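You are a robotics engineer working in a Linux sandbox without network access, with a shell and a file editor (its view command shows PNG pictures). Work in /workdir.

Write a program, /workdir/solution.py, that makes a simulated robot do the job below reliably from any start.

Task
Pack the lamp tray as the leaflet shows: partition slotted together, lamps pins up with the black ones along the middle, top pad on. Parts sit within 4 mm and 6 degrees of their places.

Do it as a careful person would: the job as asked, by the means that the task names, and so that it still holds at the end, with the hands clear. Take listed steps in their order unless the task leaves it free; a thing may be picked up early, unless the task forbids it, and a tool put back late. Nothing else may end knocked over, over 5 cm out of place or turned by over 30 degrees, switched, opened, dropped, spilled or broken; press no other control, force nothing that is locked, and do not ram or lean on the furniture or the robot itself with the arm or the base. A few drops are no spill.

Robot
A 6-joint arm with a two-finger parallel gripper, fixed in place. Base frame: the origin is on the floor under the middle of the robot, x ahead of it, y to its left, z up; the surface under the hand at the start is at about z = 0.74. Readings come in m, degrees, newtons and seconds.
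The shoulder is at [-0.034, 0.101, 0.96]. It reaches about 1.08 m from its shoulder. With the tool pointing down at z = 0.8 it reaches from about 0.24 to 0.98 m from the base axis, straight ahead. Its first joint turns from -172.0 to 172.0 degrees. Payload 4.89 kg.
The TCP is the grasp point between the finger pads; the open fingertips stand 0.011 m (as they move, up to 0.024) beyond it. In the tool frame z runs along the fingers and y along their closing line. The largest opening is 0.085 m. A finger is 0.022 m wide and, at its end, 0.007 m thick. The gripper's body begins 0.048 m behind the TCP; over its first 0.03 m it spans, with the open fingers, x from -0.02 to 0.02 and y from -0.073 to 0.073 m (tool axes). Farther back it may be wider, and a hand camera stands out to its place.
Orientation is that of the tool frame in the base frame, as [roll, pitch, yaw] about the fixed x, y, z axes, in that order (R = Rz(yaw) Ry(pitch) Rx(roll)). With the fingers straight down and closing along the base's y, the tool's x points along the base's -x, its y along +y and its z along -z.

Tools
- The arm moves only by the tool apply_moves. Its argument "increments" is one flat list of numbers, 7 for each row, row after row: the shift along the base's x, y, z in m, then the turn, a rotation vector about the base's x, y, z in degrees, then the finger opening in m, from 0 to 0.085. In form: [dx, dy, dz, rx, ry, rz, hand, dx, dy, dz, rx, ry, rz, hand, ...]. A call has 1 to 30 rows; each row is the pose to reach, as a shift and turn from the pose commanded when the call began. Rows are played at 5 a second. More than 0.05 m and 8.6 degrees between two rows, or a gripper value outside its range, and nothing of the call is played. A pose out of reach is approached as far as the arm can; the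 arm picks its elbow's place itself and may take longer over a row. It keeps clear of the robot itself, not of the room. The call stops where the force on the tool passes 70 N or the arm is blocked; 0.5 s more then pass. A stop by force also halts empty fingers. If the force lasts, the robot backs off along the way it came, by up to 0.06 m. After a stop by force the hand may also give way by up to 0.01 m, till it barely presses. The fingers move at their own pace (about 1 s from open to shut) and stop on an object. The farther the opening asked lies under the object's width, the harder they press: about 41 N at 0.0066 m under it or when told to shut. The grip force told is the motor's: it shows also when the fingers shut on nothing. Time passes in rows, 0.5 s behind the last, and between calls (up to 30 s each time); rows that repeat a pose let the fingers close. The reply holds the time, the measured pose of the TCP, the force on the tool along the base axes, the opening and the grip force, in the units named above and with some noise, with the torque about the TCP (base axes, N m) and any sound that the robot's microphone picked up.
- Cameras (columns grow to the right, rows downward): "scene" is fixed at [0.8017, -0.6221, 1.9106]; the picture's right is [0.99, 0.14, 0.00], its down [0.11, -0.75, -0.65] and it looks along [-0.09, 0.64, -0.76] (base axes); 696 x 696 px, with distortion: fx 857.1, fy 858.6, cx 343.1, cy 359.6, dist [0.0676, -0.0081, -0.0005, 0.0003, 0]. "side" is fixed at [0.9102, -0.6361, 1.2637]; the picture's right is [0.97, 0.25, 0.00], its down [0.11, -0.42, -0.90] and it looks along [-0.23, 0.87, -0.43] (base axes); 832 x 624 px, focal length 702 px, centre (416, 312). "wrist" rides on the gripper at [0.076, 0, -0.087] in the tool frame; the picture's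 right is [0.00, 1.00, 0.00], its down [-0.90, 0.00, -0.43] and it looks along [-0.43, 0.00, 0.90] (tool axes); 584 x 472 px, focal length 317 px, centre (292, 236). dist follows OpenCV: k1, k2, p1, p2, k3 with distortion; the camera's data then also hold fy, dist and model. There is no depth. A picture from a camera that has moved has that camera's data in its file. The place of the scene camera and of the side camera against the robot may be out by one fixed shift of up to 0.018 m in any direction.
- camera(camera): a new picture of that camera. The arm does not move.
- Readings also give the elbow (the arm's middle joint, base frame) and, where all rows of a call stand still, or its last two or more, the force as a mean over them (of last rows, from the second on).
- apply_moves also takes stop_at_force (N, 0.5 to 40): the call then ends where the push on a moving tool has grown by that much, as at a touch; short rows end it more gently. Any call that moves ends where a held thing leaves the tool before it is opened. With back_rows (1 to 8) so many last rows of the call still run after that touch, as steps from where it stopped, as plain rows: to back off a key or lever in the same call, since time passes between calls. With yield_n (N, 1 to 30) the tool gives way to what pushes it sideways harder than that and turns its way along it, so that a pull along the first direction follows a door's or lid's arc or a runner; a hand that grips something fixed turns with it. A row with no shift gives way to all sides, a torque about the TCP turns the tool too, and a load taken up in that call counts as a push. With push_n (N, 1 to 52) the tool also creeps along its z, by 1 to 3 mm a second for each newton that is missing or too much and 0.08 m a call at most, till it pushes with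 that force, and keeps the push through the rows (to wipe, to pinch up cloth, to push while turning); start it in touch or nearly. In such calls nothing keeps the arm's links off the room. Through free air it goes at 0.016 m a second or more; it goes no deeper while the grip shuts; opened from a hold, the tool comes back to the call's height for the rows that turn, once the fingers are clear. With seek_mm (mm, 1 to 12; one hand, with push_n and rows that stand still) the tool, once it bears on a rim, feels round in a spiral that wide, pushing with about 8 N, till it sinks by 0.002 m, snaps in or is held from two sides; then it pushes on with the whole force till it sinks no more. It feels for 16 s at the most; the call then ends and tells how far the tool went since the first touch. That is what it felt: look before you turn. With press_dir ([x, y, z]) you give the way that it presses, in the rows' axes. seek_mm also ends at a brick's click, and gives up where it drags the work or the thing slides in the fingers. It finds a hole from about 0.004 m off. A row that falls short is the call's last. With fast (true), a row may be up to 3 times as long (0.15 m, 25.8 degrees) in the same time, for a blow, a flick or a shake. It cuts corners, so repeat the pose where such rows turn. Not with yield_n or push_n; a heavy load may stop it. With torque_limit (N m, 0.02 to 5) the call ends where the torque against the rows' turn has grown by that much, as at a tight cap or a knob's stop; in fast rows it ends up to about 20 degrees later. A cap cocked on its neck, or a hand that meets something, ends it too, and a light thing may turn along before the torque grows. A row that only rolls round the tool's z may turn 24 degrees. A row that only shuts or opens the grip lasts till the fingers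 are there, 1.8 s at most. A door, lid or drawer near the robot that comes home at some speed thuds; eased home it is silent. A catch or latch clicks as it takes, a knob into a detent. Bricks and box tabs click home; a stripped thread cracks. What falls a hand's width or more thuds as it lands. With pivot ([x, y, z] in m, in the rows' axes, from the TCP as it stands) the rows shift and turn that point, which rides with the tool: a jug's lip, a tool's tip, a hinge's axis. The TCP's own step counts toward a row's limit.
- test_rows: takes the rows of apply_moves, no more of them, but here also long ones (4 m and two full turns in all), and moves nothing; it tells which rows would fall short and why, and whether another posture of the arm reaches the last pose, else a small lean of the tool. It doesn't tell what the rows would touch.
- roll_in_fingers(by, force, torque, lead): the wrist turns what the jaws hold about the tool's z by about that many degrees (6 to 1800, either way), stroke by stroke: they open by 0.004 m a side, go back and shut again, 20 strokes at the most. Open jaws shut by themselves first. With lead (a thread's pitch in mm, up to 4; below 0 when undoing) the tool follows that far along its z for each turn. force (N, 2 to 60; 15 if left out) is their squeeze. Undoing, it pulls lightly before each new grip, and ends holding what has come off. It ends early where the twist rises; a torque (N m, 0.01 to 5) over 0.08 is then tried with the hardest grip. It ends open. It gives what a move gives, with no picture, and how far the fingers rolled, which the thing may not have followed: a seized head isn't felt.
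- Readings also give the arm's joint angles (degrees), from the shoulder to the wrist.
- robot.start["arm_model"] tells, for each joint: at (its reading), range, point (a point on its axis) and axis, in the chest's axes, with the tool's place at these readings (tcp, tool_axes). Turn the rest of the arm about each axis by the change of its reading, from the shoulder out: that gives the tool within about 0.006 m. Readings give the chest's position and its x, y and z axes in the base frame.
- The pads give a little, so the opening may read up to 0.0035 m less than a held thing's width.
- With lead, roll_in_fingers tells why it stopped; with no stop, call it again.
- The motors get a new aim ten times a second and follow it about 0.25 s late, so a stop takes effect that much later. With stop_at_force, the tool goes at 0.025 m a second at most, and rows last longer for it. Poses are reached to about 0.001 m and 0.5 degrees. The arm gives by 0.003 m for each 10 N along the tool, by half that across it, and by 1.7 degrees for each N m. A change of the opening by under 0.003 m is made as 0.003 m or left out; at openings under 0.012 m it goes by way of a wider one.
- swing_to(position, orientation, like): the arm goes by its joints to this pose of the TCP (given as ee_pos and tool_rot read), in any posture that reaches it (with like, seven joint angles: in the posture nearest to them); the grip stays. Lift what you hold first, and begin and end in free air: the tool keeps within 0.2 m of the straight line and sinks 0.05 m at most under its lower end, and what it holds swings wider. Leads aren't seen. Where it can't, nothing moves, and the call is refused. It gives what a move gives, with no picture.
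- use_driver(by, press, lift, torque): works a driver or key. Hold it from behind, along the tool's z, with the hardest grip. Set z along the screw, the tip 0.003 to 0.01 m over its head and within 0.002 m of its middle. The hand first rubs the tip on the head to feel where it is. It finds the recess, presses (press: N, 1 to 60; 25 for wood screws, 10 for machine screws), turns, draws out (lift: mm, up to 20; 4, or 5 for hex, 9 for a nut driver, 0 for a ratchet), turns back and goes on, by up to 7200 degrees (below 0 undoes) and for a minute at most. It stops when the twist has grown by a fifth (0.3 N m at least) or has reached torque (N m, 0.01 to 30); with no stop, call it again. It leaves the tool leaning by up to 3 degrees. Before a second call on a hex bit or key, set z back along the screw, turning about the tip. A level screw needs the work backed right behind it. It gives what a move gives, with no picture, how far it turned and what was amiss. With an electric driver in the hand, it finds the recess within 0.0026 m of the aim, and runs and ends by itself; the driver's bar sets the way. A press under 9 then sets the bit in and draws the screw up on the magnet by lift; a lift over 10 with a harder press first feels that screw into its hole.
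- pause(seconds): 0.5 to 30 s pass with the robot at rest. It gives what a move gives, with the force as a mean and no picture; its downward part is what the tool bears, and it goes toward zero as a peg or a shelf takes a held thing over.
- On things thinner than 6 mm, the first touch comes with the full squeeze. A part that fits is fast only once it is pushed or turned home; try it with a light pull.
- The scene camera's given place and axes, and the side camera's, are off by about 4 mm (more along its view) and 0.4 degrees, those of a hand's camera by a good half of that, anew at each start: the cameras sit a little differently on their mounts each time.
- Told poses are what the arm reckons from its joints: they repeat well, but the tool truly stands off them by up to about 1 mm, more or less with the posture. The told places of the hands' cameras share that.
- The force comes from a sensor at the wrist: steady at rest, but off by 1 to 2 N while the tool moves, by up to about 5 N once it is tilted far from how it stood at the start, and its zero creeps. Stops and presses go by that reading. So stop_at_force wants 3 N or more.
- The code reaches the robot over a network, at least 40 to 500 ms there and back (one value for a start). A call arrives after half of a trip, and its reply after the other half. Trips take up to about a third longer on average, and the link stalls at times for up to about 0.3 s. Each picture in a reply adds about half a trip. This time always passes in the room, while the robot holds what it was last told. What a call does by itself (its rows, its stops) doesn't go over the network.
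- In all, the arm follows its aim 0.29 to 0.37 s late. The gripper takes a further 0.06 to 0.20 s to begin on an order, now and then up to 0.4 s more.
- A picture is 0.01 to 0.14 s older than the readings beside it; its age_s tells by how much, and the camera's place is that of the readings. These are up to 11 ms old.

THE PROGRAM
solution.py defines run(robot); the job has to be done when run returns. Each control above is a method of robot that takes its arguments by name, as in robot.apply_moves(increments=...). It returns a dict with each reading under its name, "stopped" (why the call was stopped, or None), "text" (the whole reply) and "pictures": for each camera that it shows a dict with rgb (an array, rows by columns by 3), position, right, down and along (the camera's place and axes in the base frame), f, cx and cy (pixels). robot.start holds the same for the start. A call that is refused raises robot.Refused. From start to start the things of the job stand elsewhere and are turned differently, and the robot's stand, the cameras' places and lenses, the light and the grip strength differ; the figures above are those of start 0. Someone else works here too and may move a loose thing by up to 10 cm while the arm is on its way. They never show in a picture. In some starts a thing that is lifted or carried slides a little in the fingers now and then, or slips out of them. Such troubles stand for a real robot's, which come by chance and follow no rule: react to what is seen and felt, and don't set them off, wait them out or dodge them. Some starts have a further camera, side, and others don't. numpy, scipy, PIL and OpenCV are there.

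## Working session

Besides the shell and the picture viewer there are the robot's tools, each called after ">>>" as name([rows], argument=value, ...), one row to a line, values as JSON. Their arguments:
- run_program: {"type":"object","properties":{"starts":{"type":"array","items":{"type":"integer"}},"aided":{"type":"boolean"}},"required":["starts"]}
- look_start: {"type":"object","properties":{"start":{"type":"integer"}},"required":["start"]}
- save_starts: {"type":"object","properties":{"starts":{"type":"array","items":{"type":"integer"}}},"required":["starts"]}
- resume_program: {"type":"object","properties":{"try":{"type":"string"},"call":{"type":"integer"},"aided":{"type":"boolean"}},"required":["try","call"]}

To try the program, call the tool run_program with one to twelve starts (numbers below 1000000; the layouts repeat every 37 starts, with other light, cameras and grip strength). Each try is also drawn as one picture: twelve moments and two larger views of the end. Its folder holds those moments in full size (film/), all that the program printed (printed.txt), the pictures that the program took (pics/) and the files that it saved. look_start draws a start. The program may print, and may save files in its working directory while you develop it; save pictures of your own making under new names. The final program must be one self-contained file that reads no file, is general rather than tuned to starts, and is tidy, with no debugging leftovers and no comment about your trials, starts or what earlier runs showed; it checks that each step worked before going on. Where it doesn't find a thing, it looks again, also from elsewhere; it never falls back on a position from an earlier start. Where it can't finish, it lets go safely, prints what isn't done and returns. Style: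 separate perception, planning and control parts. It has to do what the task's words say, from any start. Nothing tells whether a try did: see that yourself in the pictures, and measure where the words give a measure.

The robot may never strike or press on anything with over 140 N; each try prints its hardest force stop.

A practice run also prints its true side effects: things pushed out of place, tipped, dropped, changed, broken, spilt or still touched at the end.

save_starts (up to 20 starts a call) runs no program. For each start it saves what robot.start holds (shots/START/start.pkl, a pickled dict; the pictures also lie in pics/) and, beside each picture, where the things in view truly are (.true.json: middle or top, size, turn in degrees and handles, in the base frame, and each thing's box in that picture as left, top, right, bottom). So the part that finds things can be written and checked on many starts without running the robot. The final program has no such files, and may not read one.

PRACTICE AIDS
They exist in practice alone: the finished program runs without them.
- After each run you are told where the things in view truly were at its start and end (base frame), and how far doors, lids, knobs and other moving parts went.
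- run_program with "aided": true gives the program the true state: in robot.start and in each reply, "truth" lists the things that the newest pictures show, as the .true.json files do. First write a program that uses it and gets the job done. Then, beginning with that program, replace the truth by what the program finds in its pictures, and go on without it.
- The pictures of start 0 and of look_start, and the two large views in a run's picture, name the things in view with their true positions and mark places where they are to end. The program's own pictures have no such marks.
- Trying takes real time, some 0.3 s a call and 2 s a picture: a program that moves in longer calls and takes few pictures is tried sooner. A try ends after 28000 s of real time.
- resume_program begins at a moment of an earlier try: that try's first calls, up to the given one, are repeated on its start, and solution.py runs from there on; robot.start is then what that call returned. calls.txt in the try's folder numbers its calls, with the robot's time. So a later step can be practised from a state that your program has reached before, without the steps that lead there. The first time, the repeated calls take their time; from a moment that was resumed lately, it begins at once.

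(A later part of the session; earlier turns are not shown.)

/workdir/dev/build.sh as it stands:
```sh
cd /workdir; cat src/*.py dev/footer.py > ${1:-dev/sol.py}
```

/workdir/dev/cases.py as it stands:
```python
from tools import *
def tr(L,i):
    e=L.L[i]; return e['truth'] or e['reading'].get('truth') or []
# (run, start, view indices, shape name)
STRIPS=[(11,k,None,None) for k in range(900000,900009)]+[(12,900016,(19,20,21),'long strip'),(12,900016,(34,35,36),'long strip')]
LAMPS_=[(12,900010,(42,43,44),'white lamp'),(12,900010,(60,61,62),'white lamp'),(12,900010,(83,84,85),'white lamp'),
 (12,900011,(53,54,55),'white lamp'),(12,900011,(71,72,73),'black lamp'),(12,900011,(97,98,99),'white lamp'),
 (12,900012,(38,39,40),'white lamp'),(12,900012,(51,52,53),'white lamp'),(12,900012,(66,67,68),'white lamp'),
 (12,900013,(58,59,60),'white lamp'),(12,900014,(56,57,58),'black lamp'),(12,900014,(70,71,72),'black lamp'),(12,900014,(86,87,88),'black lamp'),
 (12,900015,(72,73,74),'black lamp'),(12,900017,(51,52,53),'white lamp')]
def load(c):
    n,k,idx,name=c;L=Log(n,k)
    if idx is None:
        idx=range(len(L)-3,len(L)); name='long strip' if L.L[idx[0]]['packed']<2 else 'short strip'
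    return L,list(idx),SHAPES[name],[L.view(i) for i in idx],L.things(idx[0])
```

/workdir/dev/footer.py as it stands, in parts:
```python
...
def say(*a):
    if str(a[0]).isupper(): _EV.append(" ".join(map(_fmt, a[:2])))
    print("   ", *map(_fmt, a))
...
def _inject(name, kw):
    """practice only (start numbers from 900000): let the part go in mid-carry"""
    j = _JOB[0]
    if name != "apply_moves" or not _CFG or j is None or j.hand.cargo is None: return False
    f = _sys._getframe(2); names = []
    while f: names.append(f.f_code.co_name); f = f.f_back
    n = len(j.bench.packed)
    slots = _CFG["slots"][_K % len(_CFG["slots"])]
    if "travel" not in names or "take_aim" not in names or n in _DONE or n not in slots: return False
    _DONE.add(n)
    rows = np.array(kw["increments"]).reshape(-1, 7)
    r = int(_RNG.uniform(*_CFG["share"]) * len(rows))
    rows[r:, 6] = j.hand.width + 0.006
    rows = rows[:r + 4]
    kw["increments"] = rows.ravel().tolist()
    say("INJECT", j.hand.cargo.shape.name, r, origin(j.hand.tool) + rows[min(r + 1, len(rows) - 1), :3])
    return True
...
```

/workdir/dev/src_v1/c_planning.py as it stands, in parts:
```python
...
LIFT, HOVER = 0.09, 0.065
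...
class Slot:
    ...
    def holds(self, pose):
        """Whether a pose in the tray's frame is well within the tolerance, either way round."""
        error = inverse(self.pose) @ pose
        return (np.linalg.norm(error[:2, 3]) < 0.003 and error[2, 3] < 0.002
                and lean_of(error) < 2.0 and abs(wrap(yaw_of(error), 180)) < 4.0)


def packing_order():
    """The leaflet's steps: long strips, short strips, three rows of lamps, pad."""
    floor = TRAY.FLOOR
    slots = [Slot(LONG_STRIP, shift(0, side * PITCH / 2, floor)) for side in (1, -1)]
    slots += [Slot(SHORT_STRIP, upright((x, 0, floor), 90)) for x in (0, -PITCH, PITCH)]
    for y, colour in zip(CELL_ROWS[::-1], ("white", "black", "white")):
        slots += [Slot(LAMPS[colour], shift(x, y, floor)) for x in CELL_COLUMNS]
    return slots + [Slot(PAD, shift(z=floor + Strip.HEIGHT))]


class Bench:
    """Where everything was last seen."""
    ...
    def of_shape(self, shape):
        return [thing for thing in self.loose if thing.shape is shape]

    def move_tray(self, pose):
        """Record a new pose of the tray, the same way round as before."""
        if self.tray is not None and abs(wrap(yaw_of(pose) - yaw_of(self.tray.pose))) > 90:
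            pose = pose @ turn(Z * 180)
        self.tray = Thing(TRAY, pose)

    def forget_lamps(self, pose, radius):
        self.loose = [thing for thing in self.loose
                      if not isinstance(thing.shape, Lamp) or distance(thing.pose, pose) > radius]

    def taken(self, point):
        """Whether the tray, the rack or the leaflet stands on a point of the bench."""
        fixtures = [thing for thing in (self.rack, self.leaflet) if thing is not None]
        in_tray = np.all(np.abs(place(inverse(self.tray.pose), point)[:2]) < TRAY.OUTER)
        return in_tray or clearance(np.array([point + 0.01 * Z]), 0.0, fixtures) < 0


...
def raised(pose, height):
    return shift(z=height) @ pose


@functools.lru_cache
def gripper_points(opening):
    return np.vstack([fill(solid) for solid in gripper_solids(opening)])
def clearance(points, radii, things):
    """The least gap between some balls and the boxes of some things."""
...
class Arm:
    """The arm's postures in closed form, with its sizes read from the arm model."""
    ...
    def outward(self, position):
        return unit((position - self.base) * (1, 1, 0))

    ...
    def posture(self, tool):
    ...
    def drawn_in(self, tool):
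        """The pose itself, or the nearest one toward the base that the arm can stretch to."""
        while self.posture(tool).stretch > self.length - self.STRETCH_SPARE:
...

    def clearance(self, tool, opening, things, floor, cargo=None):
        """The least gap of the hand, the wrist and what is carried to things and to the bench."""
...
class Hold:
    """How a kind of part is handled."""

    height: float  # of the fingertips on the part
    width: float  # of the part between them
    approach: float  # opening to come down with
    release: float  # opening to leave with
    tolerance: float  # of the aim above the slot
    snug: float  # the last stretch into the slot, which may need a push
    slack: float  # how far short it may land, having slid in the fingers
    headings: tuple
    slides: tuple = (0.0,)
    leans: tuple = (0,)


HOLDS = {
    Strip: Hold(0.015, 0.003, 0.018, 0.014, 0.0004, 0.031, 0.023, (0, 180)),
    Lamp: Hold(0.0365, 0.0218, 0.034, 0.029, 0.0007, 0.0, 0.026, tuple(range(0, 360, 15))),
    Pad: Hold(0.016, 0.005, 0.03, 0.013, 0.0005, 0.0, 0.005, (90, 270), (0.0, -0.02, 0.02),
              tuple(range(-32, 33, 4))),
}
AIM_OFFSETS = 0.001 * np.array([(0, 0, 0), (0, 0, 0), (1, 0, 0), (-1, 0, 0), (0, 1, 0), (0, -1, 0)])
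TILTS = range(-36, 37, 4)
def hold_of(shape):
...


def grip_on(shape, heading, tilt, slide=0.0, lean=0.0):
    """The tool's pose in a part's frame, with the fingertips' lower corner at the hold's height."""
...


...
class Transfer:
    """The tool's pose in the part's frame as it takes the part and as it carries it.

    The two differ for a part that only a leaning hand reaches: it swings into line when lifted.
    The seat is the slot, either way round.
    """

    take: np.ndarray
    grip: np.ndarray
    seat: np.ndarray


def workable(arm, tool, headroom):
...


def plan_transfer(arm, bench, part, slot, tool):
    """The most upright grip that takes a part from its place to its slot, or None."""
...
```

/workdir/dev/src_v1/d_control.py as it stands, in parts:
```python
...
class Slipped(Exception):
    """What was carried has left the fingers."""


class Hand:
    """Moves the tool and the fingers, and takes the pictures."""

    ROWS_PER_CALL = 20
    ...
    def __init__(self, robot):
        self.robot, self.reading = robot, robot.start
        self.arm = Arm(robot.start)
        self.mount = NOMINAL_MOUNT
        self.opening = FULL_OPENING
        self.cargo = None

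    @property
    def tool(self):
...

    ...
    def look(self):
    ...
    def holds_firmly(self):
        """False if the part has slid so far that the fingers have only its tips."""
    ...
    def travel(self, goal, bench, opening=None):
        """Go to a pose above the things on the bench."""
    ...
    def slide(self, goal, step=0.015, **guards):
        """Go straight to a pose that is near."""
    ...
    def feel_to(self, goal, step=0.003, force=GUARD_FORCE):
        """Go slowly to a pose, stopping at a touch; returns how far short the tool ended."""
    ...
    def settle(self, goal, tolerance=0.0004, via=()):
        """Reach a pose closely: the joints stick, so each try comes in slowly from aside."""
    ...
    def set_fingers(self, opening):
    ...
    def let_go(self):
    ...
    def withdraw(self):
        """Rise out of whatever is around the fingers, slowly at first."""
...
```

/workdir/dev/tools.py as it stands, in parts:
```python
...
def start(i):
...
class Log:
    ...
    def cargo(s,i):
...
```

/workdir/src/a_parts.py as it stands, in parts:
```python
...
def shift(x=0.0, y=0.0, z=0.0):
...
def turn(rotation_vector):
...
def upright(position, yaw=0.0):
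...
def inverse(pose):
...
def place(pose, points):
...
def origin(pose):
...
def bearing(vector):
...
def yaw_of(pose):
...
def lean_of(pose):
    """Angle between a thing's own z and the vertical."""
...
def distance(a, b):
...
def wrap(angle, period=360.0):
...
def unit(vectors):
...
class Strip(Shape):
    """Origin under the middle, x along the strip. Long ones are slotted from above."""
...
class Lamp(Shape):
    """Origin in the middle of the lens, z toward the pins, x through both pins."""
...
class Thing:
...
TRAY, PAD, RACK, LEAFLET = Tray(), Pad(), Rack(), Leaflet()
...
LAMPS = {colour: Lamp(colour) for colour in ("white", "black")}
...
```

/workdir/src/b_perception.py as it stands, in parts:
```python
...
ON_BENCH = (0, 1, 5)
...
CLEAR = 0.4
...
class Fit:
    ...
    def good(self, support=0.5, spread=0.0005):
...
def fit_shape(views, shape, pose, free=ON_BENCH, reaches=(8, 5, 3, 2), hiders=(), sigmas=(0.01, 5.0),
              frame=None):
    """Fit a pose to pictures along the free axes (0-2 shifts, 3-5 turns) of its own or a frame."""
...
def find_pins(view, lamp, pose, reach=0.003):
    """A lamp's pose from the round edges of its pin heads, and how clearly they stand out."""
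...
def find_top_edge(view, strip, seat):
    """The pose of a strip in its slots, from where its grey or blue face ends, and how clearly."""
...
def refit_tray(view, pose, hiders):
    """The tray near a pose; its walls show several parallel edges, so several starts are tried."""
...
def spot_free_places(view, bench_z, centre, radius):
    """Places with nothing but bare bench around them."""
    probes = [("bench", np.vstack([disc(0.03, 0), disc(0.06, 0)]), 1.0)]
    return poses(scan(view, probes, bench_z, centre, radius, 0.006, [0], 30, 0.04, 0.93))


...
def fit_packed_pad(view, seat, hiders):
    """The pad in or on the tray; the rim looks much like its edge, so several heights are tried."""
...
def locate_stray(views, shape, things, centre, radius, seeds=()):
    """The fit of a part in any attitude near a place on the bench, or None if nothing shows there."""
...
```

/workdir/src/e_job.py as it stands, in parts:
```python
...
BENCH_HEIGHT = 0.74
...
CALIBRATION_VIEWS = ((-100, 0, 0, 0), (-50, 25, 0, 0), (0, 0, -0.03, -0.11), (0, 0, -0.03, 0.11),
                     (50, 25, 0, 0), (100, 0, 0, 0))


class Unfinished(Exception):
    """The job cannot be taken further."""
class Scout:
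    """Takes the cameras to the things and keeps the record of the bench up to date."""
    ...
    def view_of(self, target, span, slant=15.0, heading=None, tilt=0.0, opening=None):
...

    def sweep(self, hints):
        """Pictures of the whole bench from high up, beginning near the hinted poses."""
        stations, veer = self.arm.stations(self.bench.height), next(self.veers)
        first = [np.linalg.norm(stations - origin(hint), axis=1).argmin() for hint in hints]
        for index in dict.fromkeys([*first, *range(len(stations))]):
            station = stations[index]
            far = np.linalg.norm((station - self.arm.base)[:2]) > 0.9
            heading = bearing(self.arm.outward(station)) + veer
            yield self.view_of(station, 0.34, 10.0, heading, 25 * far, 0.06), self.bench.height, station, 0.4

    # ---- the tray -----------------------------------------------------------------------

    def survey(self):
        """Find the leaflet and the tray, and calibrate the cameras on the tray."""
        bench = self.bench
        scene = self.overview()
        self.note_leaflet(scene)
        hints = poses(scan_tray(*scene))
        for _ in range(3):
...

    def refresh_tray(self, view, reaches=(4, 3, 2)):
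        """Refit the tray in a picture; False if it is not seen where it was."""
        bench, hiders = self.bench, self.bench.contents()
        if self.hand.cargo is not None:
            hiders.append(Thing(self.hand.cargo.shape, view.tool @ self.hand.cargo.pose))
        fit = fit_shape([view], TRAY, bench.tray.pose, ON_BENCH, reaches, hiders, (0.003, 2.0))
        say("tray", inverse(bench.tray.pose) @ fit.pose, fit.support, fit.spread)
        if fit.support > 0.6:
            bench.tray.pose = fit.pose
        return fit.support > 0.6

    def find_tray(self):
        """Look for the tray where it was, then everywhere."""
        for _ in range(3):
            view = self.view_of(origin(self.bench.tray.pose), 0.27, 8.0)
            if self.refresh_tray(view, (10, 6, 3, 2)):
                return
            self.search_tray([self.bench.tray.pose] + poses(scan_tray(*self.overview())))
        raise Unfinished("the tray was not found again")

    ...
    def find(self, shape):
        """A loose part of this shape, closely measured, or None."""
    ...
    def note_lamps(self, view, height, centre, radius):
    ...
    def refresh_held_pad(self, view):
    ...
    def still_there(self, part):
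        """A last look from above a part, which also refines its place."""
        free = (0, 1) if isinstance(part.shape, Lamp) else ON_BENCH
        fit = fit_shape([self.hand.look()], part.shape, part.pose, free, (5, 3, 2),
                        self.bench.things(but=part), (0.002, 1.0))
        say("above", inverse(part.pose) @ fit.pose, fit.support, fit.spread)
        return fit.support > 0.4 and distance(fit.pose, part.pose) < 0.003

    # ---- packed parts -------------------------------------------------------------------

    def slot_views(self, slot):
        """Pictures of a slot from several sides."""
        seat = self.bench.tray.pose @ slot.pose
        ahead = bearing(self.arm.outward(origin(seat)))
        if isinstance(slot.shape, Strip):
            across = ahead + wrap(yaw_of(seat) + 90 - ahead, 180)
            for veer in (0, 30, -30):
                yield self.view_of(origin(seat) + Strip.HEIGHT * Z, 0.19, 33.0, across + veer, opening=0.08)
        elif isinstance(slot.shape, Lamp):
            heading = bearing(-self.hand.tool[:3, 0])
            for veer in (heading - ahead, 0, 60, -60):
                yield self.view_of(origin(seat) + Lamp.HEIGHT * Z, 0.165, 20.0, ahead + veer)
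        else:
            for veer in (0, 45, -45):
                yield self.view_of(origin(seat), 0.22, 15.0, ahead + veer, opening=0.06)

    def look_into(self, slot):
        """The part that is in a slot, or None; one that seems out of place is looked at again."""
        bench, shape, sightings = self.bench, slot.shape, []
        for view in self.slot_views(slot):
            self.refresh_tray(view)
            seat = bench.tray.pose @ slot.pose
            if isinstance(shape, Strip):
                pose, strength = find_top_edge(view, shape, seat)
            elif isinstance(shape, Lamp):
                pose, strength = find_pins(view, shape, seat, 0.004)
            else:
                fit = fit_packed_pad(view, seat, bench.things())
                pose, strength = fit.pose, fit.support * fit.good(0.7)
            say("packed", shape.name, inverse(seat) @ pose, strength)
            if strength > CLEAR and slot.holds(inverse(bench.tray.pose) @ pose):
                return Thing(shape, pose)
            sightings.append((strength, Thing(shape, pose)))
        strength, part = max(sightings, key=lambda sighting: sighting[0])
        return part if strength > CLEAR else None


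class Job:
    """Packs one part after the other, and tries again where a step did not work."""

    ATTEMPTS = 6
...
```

```bash
cd /workdir && python3 - <<'E'
p='src/c_planning.py';s=open(p).read()
s=s.replace('''    slack: float  # how far short it may land, having slid in the fingers
    headings: tuple
''','''    slack: float  # how far short it may land, having slid in the fingers
    tries: int  # to lower it before it is put back and taken anew
    headings: tuple
''')
s=s.replace("0.031, 0.023, (0, 180))","0.031, 0.023, 1, (0, 180))").replace("0.0, 0.026, tuple","0.0, 0.026, 1, tuple").replace("0.0, 0.005, (90, 270)","0.0, 0.005, 3, (90, 270)")
s=s.replace("AIM_OFFSETS = 0.001 * np.array([(0, 0, 0), (0, 0, 0), (1, 0, 0), (-1, 0, 0), (0, 1, 0), (0, -1, 0)])",
"AIM_OFFSETS = 0.001 * np.array([0 * X, 0 * X, 0 * X, X, -X, Y, -Y])")
s=s.replace('''    def move_tray(self, pose):''','''    def in_place(self, part, slot):
        return part is not None and slot.holds(inverse(self.tray.pose) @ part.pose)

    def move_tray(self, pose):''')
s=s.replace('''    def forget_lamps(self, pose, radius):''','''    def forget(self, part):
        self.loose = [thing for thing in self.loose if thing is not part]

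    def forget_lamps(self, pose, radius):''')
s=s.replace('''    The seat is the slot, either way round.
    """

    take: np.ndarray
    grip: np.ndarray
    seat: np.ndarray
''','''    The seat is the part's goal in the tray's frame, or in the base frame if that is on the bench.
    """

    take: np.ndarray
    grip: np.ndarray
    seat: np.ndarray

    def above(self, part, height):
        """The tool on its way down to a part, with the part between the fingers."""
        closing = (part.pose @ self.grip)[:3, 1]
        return shift(*height * unit(Z - closing[2] * closing)) @ part.pose @ self.take
''')
s+='''

def plan_rescue(arm, bench, lamp, places):
    """A grip on a lamp in any attitude and one of some places to stand it up at, or None.

    A lamp that was lying is set down still slanting, so that the hand stays off the bench; it
    drops onto its lens when it is let go.
    """
    shape, things = lamp.shape, bench.things(but=lamp)
    opening, steepest = hold_of(shape).approach, 60

    def grip_for(heading, tilt):
        return grip_on(shape, heading, tilt, slide=0.005 * np.sin(np.radians(tilt)))

    def awkwardness(option):
        return max(180 - lean_of(lamp.pose @ grip_for(*option)), 0.3 * abs(option[1]))

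    def free(tool, gap):
        return workable(arm, tool, 0.04) and arm.clearance(tool, opening, things, bench.height) > gap

    downhill = bearing(-lamp.pose[2, :3])
    options = itertools.product(downhill + np.array(hold_of(shape).headings), range(-88, 89, 8))
    for heading, tilt in sorted(options, key=awkwardness):
        grip = grip_for(heading, tilt)
        if not free(lamp.pose @ grip, 0.0005):
            continue
        slant = tilt - np.clip(tilt, -steepest, steepest)
        stance = raised(turn(Y * slant), shape.RADIUS * abs(np.sin(np.radians(slant)))) @ turn(-Z * heading)
        for spot, veer in itertools.product(places, (0, 35, -35, 70, -70, 105, -105)):
            ahead = bearing(arm.outward(origin(spot))) + 180 * (tilt < 0)
            seat = upright(origin(spot), ahead + veer) @ stance
            if free(seat @ grip, 0.01):
                return Transfer(grip, grip, seat)
    return None
'''
open(p,'w').write(s)

p='src/d_control.py';s=open(p).read()
s=s.replace('''    """What was carried has left the fingers."""
''','''    """What was carried has left the fingers."""

    def __init__(self, pose):
        super().__init__("a part slipped out of the fingers")
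        self.pose = pose
''')
s=s.replace('''            self.cargo = None
            raise Slipped
''','''            pose, self.cargo = self.tool @ self.cargo.pose, None
            raise Slipped(pose)
''')
open(p,'w').write(s)

p='src/e_job.py';s=open(p).read()
old=s[s.index('    def sweep(self, hints):'):s.index('    # ---- the tray')]
new='''    def sweep(self, hints):
        """Pictures from high up: of the hinted poses that are within reach, then of the whole bench."""
        height, veer = self.bench.height, next(self.veers)
        for spot in [*map(origin, hints), *self.arm.stations(height)]:
            radius = np.linalg.norm((spot - self.arm.base)[:2])
            spot = np.r_[spot[:2], height] - max(0.0, radius - 1.0) * self.arm.outward(spot)
            heading = bearing(self.arm.outward(spot)) + veer
            yield self.view_of(spot, 0.34, 10.0, heading, 25 * (radius > 0.9), 0.06), height, spot, 0.4

'''
s=s.replace(old,new)
s=s.replace('''    def refresh_tray(self, view, reaches=(4, 3, 2)):''','''    def refresh_tray(self, view):''')
s=s.replace('''fit_shape([view], TRAY, bench.tray.pose, ON_BENCH, reaches, hiders, (0.003, 2.0))''','''refit_tray(view, bench.tray.pose, hiders)''')
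s=s.replace('''self.refresh_tray(view, (10, 6, 3, 2))''','''self.refresh_tray(view)''')
s=s.replace('''    # ---- packed parts ---''','''    def find_stray(self, shape, spot, radius=0.1):
        """A part that is near a spot in any attitude, or None, and the pictures that were taken.

        Lamps that stand on the bench are not strays: they are noted as loose parts.
        """
        bench, views = self.bench, []
        ahead = bearing(self.arm.outward(spot))
        for span, veers in STRAY_VIEWS:
            floor = np.r_[spot[:2], bench.height]
            for veer in veers:
                views.append(self.view_of(floor + 0.03 * Z, span, 22.0, ahead + veer, 8.0, 0.08))
                if np.linalg.norm(floor - origin(bench.tray.pose)) < 0.2:
                    self.refresh_tray(views[-1])
                self.note_lamps(views[-1], bench.height, floor, 0.25)
            seeds = [bench.tray.pose @ slot.pose for slot in bench.vacant(shape)]
            seeds = [seed for seed in seeds if np.linalg.norm(origin(seed) - floor) < 1.5 * radius]
            fit = locate_stray(views, shape, bench.things(), floor, radius, seeds)
            if fit is None:
                break
            if len(views) > len(veers) and fit.good(STRAY_SUPPORT[type(shape)], 0.001):
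                return Thing(shape, fit.pose), views
            spot, radius = place(fit.pose, shape.HEIGHT / 2 * Z), 0.06
        return None, views

    def free_places(self, views, spot):
        """Places on the bench for a lamp to stand at, the nearest first."""
        bench = self.bench
        places = [pose for view in views for pose in spot_free_places(view, bench.height, spot, 0.3)
                  if clearance(np.array([origin(pose)]), 0.05, bench.things()) > 0
                  and 0.35 < np.linalg.norm((origin(pose) - self.arm.base)[:2]) < 0.8]
        return sorted(places, key=lambda pose: np.linalg.norm(origin(pose) - spot))[:40]

    # ---- packed parts ---''')
s=s.replace('''                     (50, 25, 0, 0), (100, 0, 0, 0))
''','''                     (50, 25, 0, 0), (100, 0, 0, 0))
STRAY_VIEWS = ((0.31, (-100, 0, 100)), (0.22, (140, 30, -70)), (0.24, (-140, -30, 70)))
STRAY_SUPPORT = {Strip: 0.8, Lamp: 0.55, Pad: 0.7}
''')
old=s[s.index('    def slot_views('):]
new='''    def slot_views(self, slot):
        """Pictures of a slot from several sides."""
        seat = self.bench.tray.pose @ slot.pose
        ahead = bearing(self.arm.outward(origin(seat)))
        if isinstance(slot.shape, Strip):
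            across = ahead + wrap(yaw_of(seat) + 90 - ahead, 180)
            for veer in (0, 30, -30):
                yield self.view_of(origin(seat) + Strip.HEIGHT * Z, 0.19, 33.0, across + veer, opening=0.08)
        elif isinstance(slot.shape, Lamp):
            heading = bearing(-self.hand.tool[:3, 0])
            for veer in (heading - ahead, 0, 60, -60):
                yield self.view_of(origin(seat) + Lamp.HEIGHT * Z, 0.165, 20.0, ahead + veer)
        else:
            for veer in (0, 45, -45):
                yield self.view_of(origin(seat), 0.22, 15.0, ahead + veer, opening=0.06)

    def sight(self, view, slot):
        """The part in a slot as one picture shows it, and how clearly it does."""
        shape, seat = slot.shape, self.bench.tray.pose @ slot.pose
        if isinstance(shape, Strip):
            pose, strength = find_top_edge(view, shape, seat)
        elif isinstance(shape, Lamp):
            pose, strength = find_pins(view, shape, seat, 0.004)
        else:
            fit = fit_packed_pad(view, seat, self.bench.things())
            pose, strength = fit.pose, fit.support * fit.good(0.7)
        say("packed", shape.name, inverse(seat) @ pose, strength)
        return Thing(shape, pose), strength

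    def look_into(self, slot):
        """The part that is in a slot, or None; one that seems out of place is looked at again."""
        sightings = []
        for view in self.slot_views(slot):
            self.refresh_tray(view)
            part, strength = self.sight(view, slot)
            if strength > CLEAR and self.bench.in_place(part, slot):
                return part
            sightings.append((part, strength))
        part, strength = max(sightings, key=lambda sighting: sighting[1])
        return part if strength > CLEAR and not isinstance(slot.shape, Strip) else None

    def doubtful_lamps(self):
        """The slots of packed lamps that a picture from above each pair does not confirm."""
        bench, doubtful = self.bench, []
        slots = [slot for slot in packing_order() if isinstance(slot.shape, Lamp)]
        for pair in zip(slots[::2], slots[1::2]):
            middle = np.mean([place(bench.tray.pose @ slot.pose, Lamp.HEIGHT * Z) for slot in pair], axis=0)
            view = self.view_of(middle, 0.165, 15.0, opening=0.06)
            self.refresh_tray(view)
            for slot in pair:
                part, strength = self.sight(view, slot)
                if strength < CLEAR or not bench.in_place(part, slot):
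                    doubtful.append(slot)
        return doubtful


class Job:
    """Packs one part after the other, and tries again where a step did not work."""

    ATTEMPTS = 8

    def __init__(self, robot):
        self.hand, self.bench = Hand(robot), Bench(BENCH_HEIGHT)
        self.arm = self.hand.arm
        self.scout = Scout(self.hand, self.bench)

    # ---- single movements ---------------------------------------------------------------

    def pick(self, part, transfer):
        """Grip a part and lift it; False if it was not there or is not held well."""
        hand, bench, hold = self.hand, self.bench, hold_of(part.shape)
        hand.travel(self.arm.drawn_in(transfer.above(part, 0.06)), bench, hold.approach)
        gone = part in bench.loose and not self.scout.still_there(part)
        bench.forget(part)
        if gone:
            return False
        hand.settle(transfer.above(part, 0.03), 0.001)
        if hand.feel_to(transfer.above(part, 0.0), 0.005) < 0.003:
            hand.set_fingers(0.0)
            say("gripped", hand.width)
            if hold.width - 0.002 < hand.width < hold.approach - 0.005:
                in_hand = inverse(transfer.grip) @ transfer.take @ inverse(hand.tool) @ part.pose
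                hand.cargo = Thing(part.shape, shift(y=-in_hand[1, 3]) @ in_hand)
            else:
                hand.set_fingers(hold.approach)
        hand.withdraw()
        return hand.cargo is not None and hand.holds_firmly()

    def set_down(self, pose):
        """Put what is held down outside the tray, feeling for the surface."""
        hand = self.hand
        goal = max((pose @ turn(Z * flip) @ inverse(hand.cargo.pose) for flip in (0, 180)),
                   key=self.arm.reaches)
        hand.travel(self.arm.drawn_in(raised(goal, LIFT)), self.bench)
        hand.settle(self.arm.drawn_in(raised(goal, 0.045)))
        short = hand.feel_to(self.arm.drawn_in(raised(goal, -0.001)))
        say("set down", short)
        hand.let_go()
        hand.withdraw()

    def seated_tool(self, transfer):
        return self.bench.tray.pose @ transfer.seat @ inverse(self.hand.cargo.pose)

    def take_aim(self, transfer):
        """From above the slot, look at where the tray stands."""
        hand = self.hand
        back = 0.045 if isinstance(hand.cargo.shape, Strip) else 0.0
        hand.travel(raised(self.seated_tool(transfer), LIFT) @ shift(back), self.bench)
        if hand.cargo.shape is PAD:
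            self.scout.refresh_held_pad(hand.look())
            hand.settle(raised(self.seated_tool(transfer), HOVER))
            hand.feel_to(raised(self.seated_tool(transfer), 0.012))
            view = hand.look()
            self.scout.refresh_held_pad(view)
            found = self.scout.refresh_tray(view)
            hand.slide(raised(self.seated_tool(transfer), HOVER))
        else:
            found = self.scout.refresh_tray(hand.look())
        if not found:
            say("LOSTTRAY")
            self.scout.find_tray()

    def lower(self, transfer, offset):
        """Lower the part into its slot; True if it went all the way."""
        hand, hold = self.hand, hold_of(self.hand.cargo.shape)
        seat = self.bench.tray.pose @ transfer.seat
        goal = shift(*seat[:3, :3] @ offset) @ self.seated_tool(transfer)
        hand.travel(raised(goal, LIFT), self.bench)
        hand.settle(raised(goal, HOVER), hold.tolerance)
        short = hand.feel_to(goal)
        say("lowered", short, hand.reading["force"], hand.reading["torque"])
        if 0.007 < short < hold.snug:
            short = hand.feel_to(goal, force=15.0)
            say("pushed", short, hand.reading["force"], hand.reading["torque"])
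        if short > 0.003:
            say("SHORT", round(short * 1000))
        if short < hold.slack:
            return True
        hand.slide(raised(goal, LIFT))
        return False

    def put(self, transfer, offsets):
        for _ in range(hold_of(self.hand.cargo.shape).tries):
            self.take_aim(transfer)
            if self.lower(transfer, next(offsets)):
                self.hand.let_go()
                self.hand.withdraw()
                return True
        return False

    # ---- moving a part and following it up ------------------------------------------------

    def move(self, part, slot, home, offsets):
        """Take a part to its slot, or else to its home on the bench; returns where it was left."""
        hand, blocked = self.hand, False
        transfer = plan_transfer(self.arm, self.bench, part, slot, hand.tool)
        if transfer is None:
            raise Unfinished("a %s cannot be gripped where it lies" % slot.shape.name)
        try:
            try:
                if self.pick(part, transfer):
                    blocked = not self.put(transfer, offsets)
                    if not blocked:
                        return self.bench.tray.pose @ slot.pose
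                elif hand.cargo is None:
                    say("NOPICK", slot.shape.name)
                    return part.pose
            finally:
                if hand.cargo is not None:
                    say("PUTBACK", slot.shape.name)
                    self.set_down(home)
        except Slipped as slip:
            say("SLIPPED", slot.shape.name + " %.0f %.0f" % (1e3 * distance(slip.pose, part.pose), 1e3 * distance(slip.pose, self.bench.tray.pose @ slot.pose)), slip.pose)
            return slip.pose
        if blocked:
            self.clear_way(slot, Thing(part.shape, home))
        return home

    def clear_way(self, slot, part):
        """Deal with lamps that may have kept a part, which is back on the bench, from its slot."""
        self.bench.loose.append(part)
        if slot.shape is PAD:
            self.check_lamps()
        elif isinstance(slot.shape, Lamp):
            for lamp in LAMPS.values():
                self.recover(lamp, origin(self.bench.tray.pose @ slot.pose))
        self.bench.forget(part)

    def stand_up(self, lamp, views):
        """Stand a stray lamp on the bench; returns where it was left."""
        places = self.scout.free_places(views, origin(lamp.pose))
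        transfer = plan_rescue(self.arm, self.bench, lamp, places)
        if transfer is None:
            raise Unfinished("a %s cannot be gripped where it lies" % lamp.shape.name)
        say("RESCUE", lamp.shape.name + " %.0f %.0f" % (lean_of(lamp.pose), 1e3 * lamp.pose[2, 3]), lamp.pose, transfer.take, transfer.seat)
        try:
            self.pick(lamp, transfer)
            if self.hand.cargo is None:
                say("NOPICK", lamp.shape.name)
                return lamp.pose
            self.set_down(transfer.seat)
            return transfer.seat
        except Slipped as slip:
            say("SLIPPED", lamp.shape.name, slip.pose)
            return slip.pose

    def recover(self, shape, spot, radius=0.1):
        """A strip or the pad that has gone astray near a spot, or None; lamps are stood up instead."""
        for _ in range(self.ATTEMPTS // 2):
            stray, views = self.scout.find_stray(shape, spot, radius)
            if stray is None or not isinstance(shape, Lamp):
                return stray
            spot = origin(self.stand_up(stray, views))
        return None

    def follow_up(self, slot, left_at):
        """The part for a slot as it lies now, given where it left the fingers, or None."""
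        seat = self.bench.tray.pose @ slot.pose
        near = np.linalg.norm((origin(left_at) - origin(seat))[:2]) < 0.05
        return near and self.scout.look_into(slot) or self.recover(slot.shape, origin(left_at))

    def search(self, shape):
        """Look all over the bench for a part in any attitude."""
        say("SEARCH", shape.name)
        tray = origin(self.bench.tray.pose)
        stations = sorted(self.arm.stations(self.bench.height), key=lambda spot: np.linalg.norm(spot - tray))
        for spot in [tray, *stations]:
            part = self.recover(shape, spot, 0.16)
            if part is not None or self.bench.of_shape(shape):
                return part
        raise Unfinished("a %s was not found" % shape.name)

    # ---- the steps of the leaflet -----------------------------------------------------------

    def pack(self, slot, part=None):
        bench, offsets, home = self.bench, itertools.cycle(AIM_OFFSETS), None
        for _ in range(self.ATTEMPTS):
            if part is None:
                part = self.scout.find(slot.shape) or self.scout.find(slot.shape) or self.search(slot.shape)
                home = part.pose if part in bench.loose else home
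            if part is not None:
                part = self.follow_up(slot, self.move(part, slot, part.pose if home is None else home, offsets))
            if bench.in_place(part, slot):
                bench.packed.append(slot)
                return
            say("AGAIN" if part is None else "REGRIP", slot.shape.name)
        raise Unfinished("a %s could not be put into its place" % slot.shape.name)

    def check_lamps(self):
        """Look at all the lamps again, and pack anew those that have been disturbed."""
        for slot in self.scout.doubtful_lamps():
            say("DOUBT", slot.shape.name)
            self.bench.packed.remove(slot)
            part = self.follow_up(slot, self.bench.tray.pose @ slot.pose)
            if self.bench.in_place(part, slot):
                self.bench.packed.append(slot)
            else:
                self.pack(slot, part)

    def run(self):
        self.scout.survey()
        for slot in packing_order():
            if slot.shape is PAD:
                self.check_lamps()
            self.pack(slot)

    def leave(self):
        """Take the hand clear of the work."""
        self.hand.travel(self.scout.home, self.bench)


def run(robot):
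    job = Job(robot)
    try:
        job.run()
        print("The tray is packed.")
    except (Unfinished, robot.Refused) as reason:
        left = [slot.shape.name for slot in packing_order() if slot not in job.bench.packed]
        print("Stopped: %s. Not packed: %s." % (reason, ", ".join(left)))
    job.leave()
'''
s=s.replace(old,new)
open(p,'w').write(s)
p='src/c_planning.py';s=open(p).read()
s=s.replace('''def packing_order():''','''@functools.lru_cache
def packing_order():''')
s=s.replace('''    def in_place(self, part, slot):''','''    def vacant(self, shape):
        """The empty slots that a part of this kind fits into."""
        return [slot for slot in packing_order()
                if type(slot.shape) is type(shape) and slot not in self.packed]

    def in_place(self, part, slot):''')
open(p,'w').write(s)
p='dev/footer.py';s=open(p).read()
s=s.replace("    rows = rows[:r + 4]\n","    rows = rows[:r + 2]\n    rows = np.vstack([rows, rows[-1:], rows[-1:]])\n")
open(p,'w').write(s)
E
cat > dev/t26.py <<'E'
from cases import *
# rescue planner on lying lamps in every direction
L=Log(12,900012);s,_=start(900012%37);arm=Arm(s);b=Bench(.74);th=L.things(52)
b.tray=th[0];b.leaflet=[t for t in th if t.shape is LEAFLET][0];b.loose=[t for t in th if isinstance(t.shape,Lamp) and not b.taken(origin(t.pose))]
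views=[L.view(i) for i in (51,52,53)]
class H: pass
h=H();h.arm=arm;h.tool=views[0].tool;sc=Scout(h,b)
spot=np.array([.69,.391,.74]);t0=time.time();pl=sc.free_places(views,spot);print(len(pl),time.time()-t0,[np.round(origin(p)[:2],2) for p in pl[:4]])
for yaw in range(0,360,40):
  for tilt,z in ((109,.757),(50,.785)):
    lamp=Thing(LAMPS['white'],upright((.69,.391,z),yaw)@turn(Y*tilt)@turn(Z*77)@shift(z=-.0295))
    t0=time.time();tr_=plan_rescue(arm,b,lamp,pl)
    print(yaw,tilt,tr_ and ('pick lean %.0f roll %.0f | put lean %.0f roll %.0f lamp lean %.0f'%(180-lean_of(lamp.pose@tr_.take),arm.posture(lamp.pose@tr_.take).roll,180-lean_of(tr_.seat@tr_.grip),arm.posture(tr_.seat@tr_.grip).roll,lean_of(tr_.seat)),np.round(origin(tr_.seat),3)),'%.1fs'%(time.time()-t0))
E
python3 dev/t26.py
```

```text
5 0.0942690372467041 [array([0.75, 0.37]), array([0.72, 0.33]), array([0.75, 0.35]), array([0.76, 0.32])]
0 109 ('pick lean 21 roll -163 | put lean 60 roll 141 lamp lean 28', array([0.75 , 0.367, 0.752])) 0.1s
0 50 ('pick lean 10 roll 20 | put lean 40 roll 25 lamp lean 0', array([0.75 , 0.367, 0.74 ])) 0.0s
40 109 None 0.3s
40 50 ('pick lean 10 roll -17 | put lean 40 roll 25 lamp lean 0', array([0.75 , 0.367, 0.74 ])) 0.0s
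80 109 ('pick lean 21 roll 130 | put lean 60 roll 141 lamp lean 28', array([0.75 , 0.367, 0.752])) 0.1s
80 50 ('pick lean 10 roll -54 | put lean 40 roll 25 lamp lean 0', array([0.75 , 0.367, 0.74 ])) 0.0s
120 109 ('pick lean 21 roll 90 | put lean 60 roll 141 lamp lean 28', array([0.75 , 0.367, 0.752])) 0.1s
120 50 ('pick lean 10 roll -94 | put lean 40 roll 25 lamp lean 0', array([0.75 , 0.367, 0.74 ])) 0.0s
160 109 ('pick lean 21 roll 46 | put lean 60 roll 141 lamp lean 28', array([0.75 , 0.367, 0.752])) 0.1s
160 50 ('pick lean 10 roll -136 | put lean 40 roll 25 lamp lean 0', array([0.75 , 0.367, 0.74 ])) 0.0s
200 109 ('pick lean 21 roll 2 | put lean 60 roll 141 lamp lean 28', array([0.75 , 0.367, 0.752])) 0.0s
200 50 ('pick lean 10 roll 2 | put lean 40 roll 132 lamp lean 0', array([0.75 , 0.367, 0.74 ])) 0.0s
240 109 ('pick lean 21 roll -43 | put lean 60 roll 141 lamp lean 28', array([0.75 , 0.367, 0.752])) 0.1s
240 50 ('pick lean 10 roll 139 | put lean 40 roll 25 lamp lean 0', array([0.75 , 0.367, 0.74 ])) 0.0s
280 109 ('pick lean 21 roll -87 | put lean 60 roll 141 lamp lean 28', array([0.75 , 0.367, 0.752])) 0.1s
280 50 ('pick lean 10 roll 97 | put lean 40 roll 25 lamp lean 0', array([0.75 , 0.367, 0.74 ])) 0.0s
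320 109 ('pick lean 21 roll -128 | put lean 60 roll 141 lamp lean 28', array([0.75 , 0.367, 0.752])) 0.1s
320 50 ('pick lean 10 roll 57 | put lean 40 roll 25 lamp lean 0', array([0.75 , 0.367, 0.74 ])) 0.0s
```

```bash
cd /workdir && sed -i 's/disc(0.03, 0), disc(0.06, 0)/disc(0.025, 0), disc(0.045, 0)/' src/b_perception.py && echo '{"slots": [[5,6,7,8,17],[7,8,9,10,17],[9,10,11,12,17],[11,12,13,14,17],[6,8,13,14,17],[8,10,13,15,17]], "share": [0.1, 0.8]}' > dev/inject.json && bash dev/build.sh solution.py && python3 -c "import solution"
```

```text
(no output)
```

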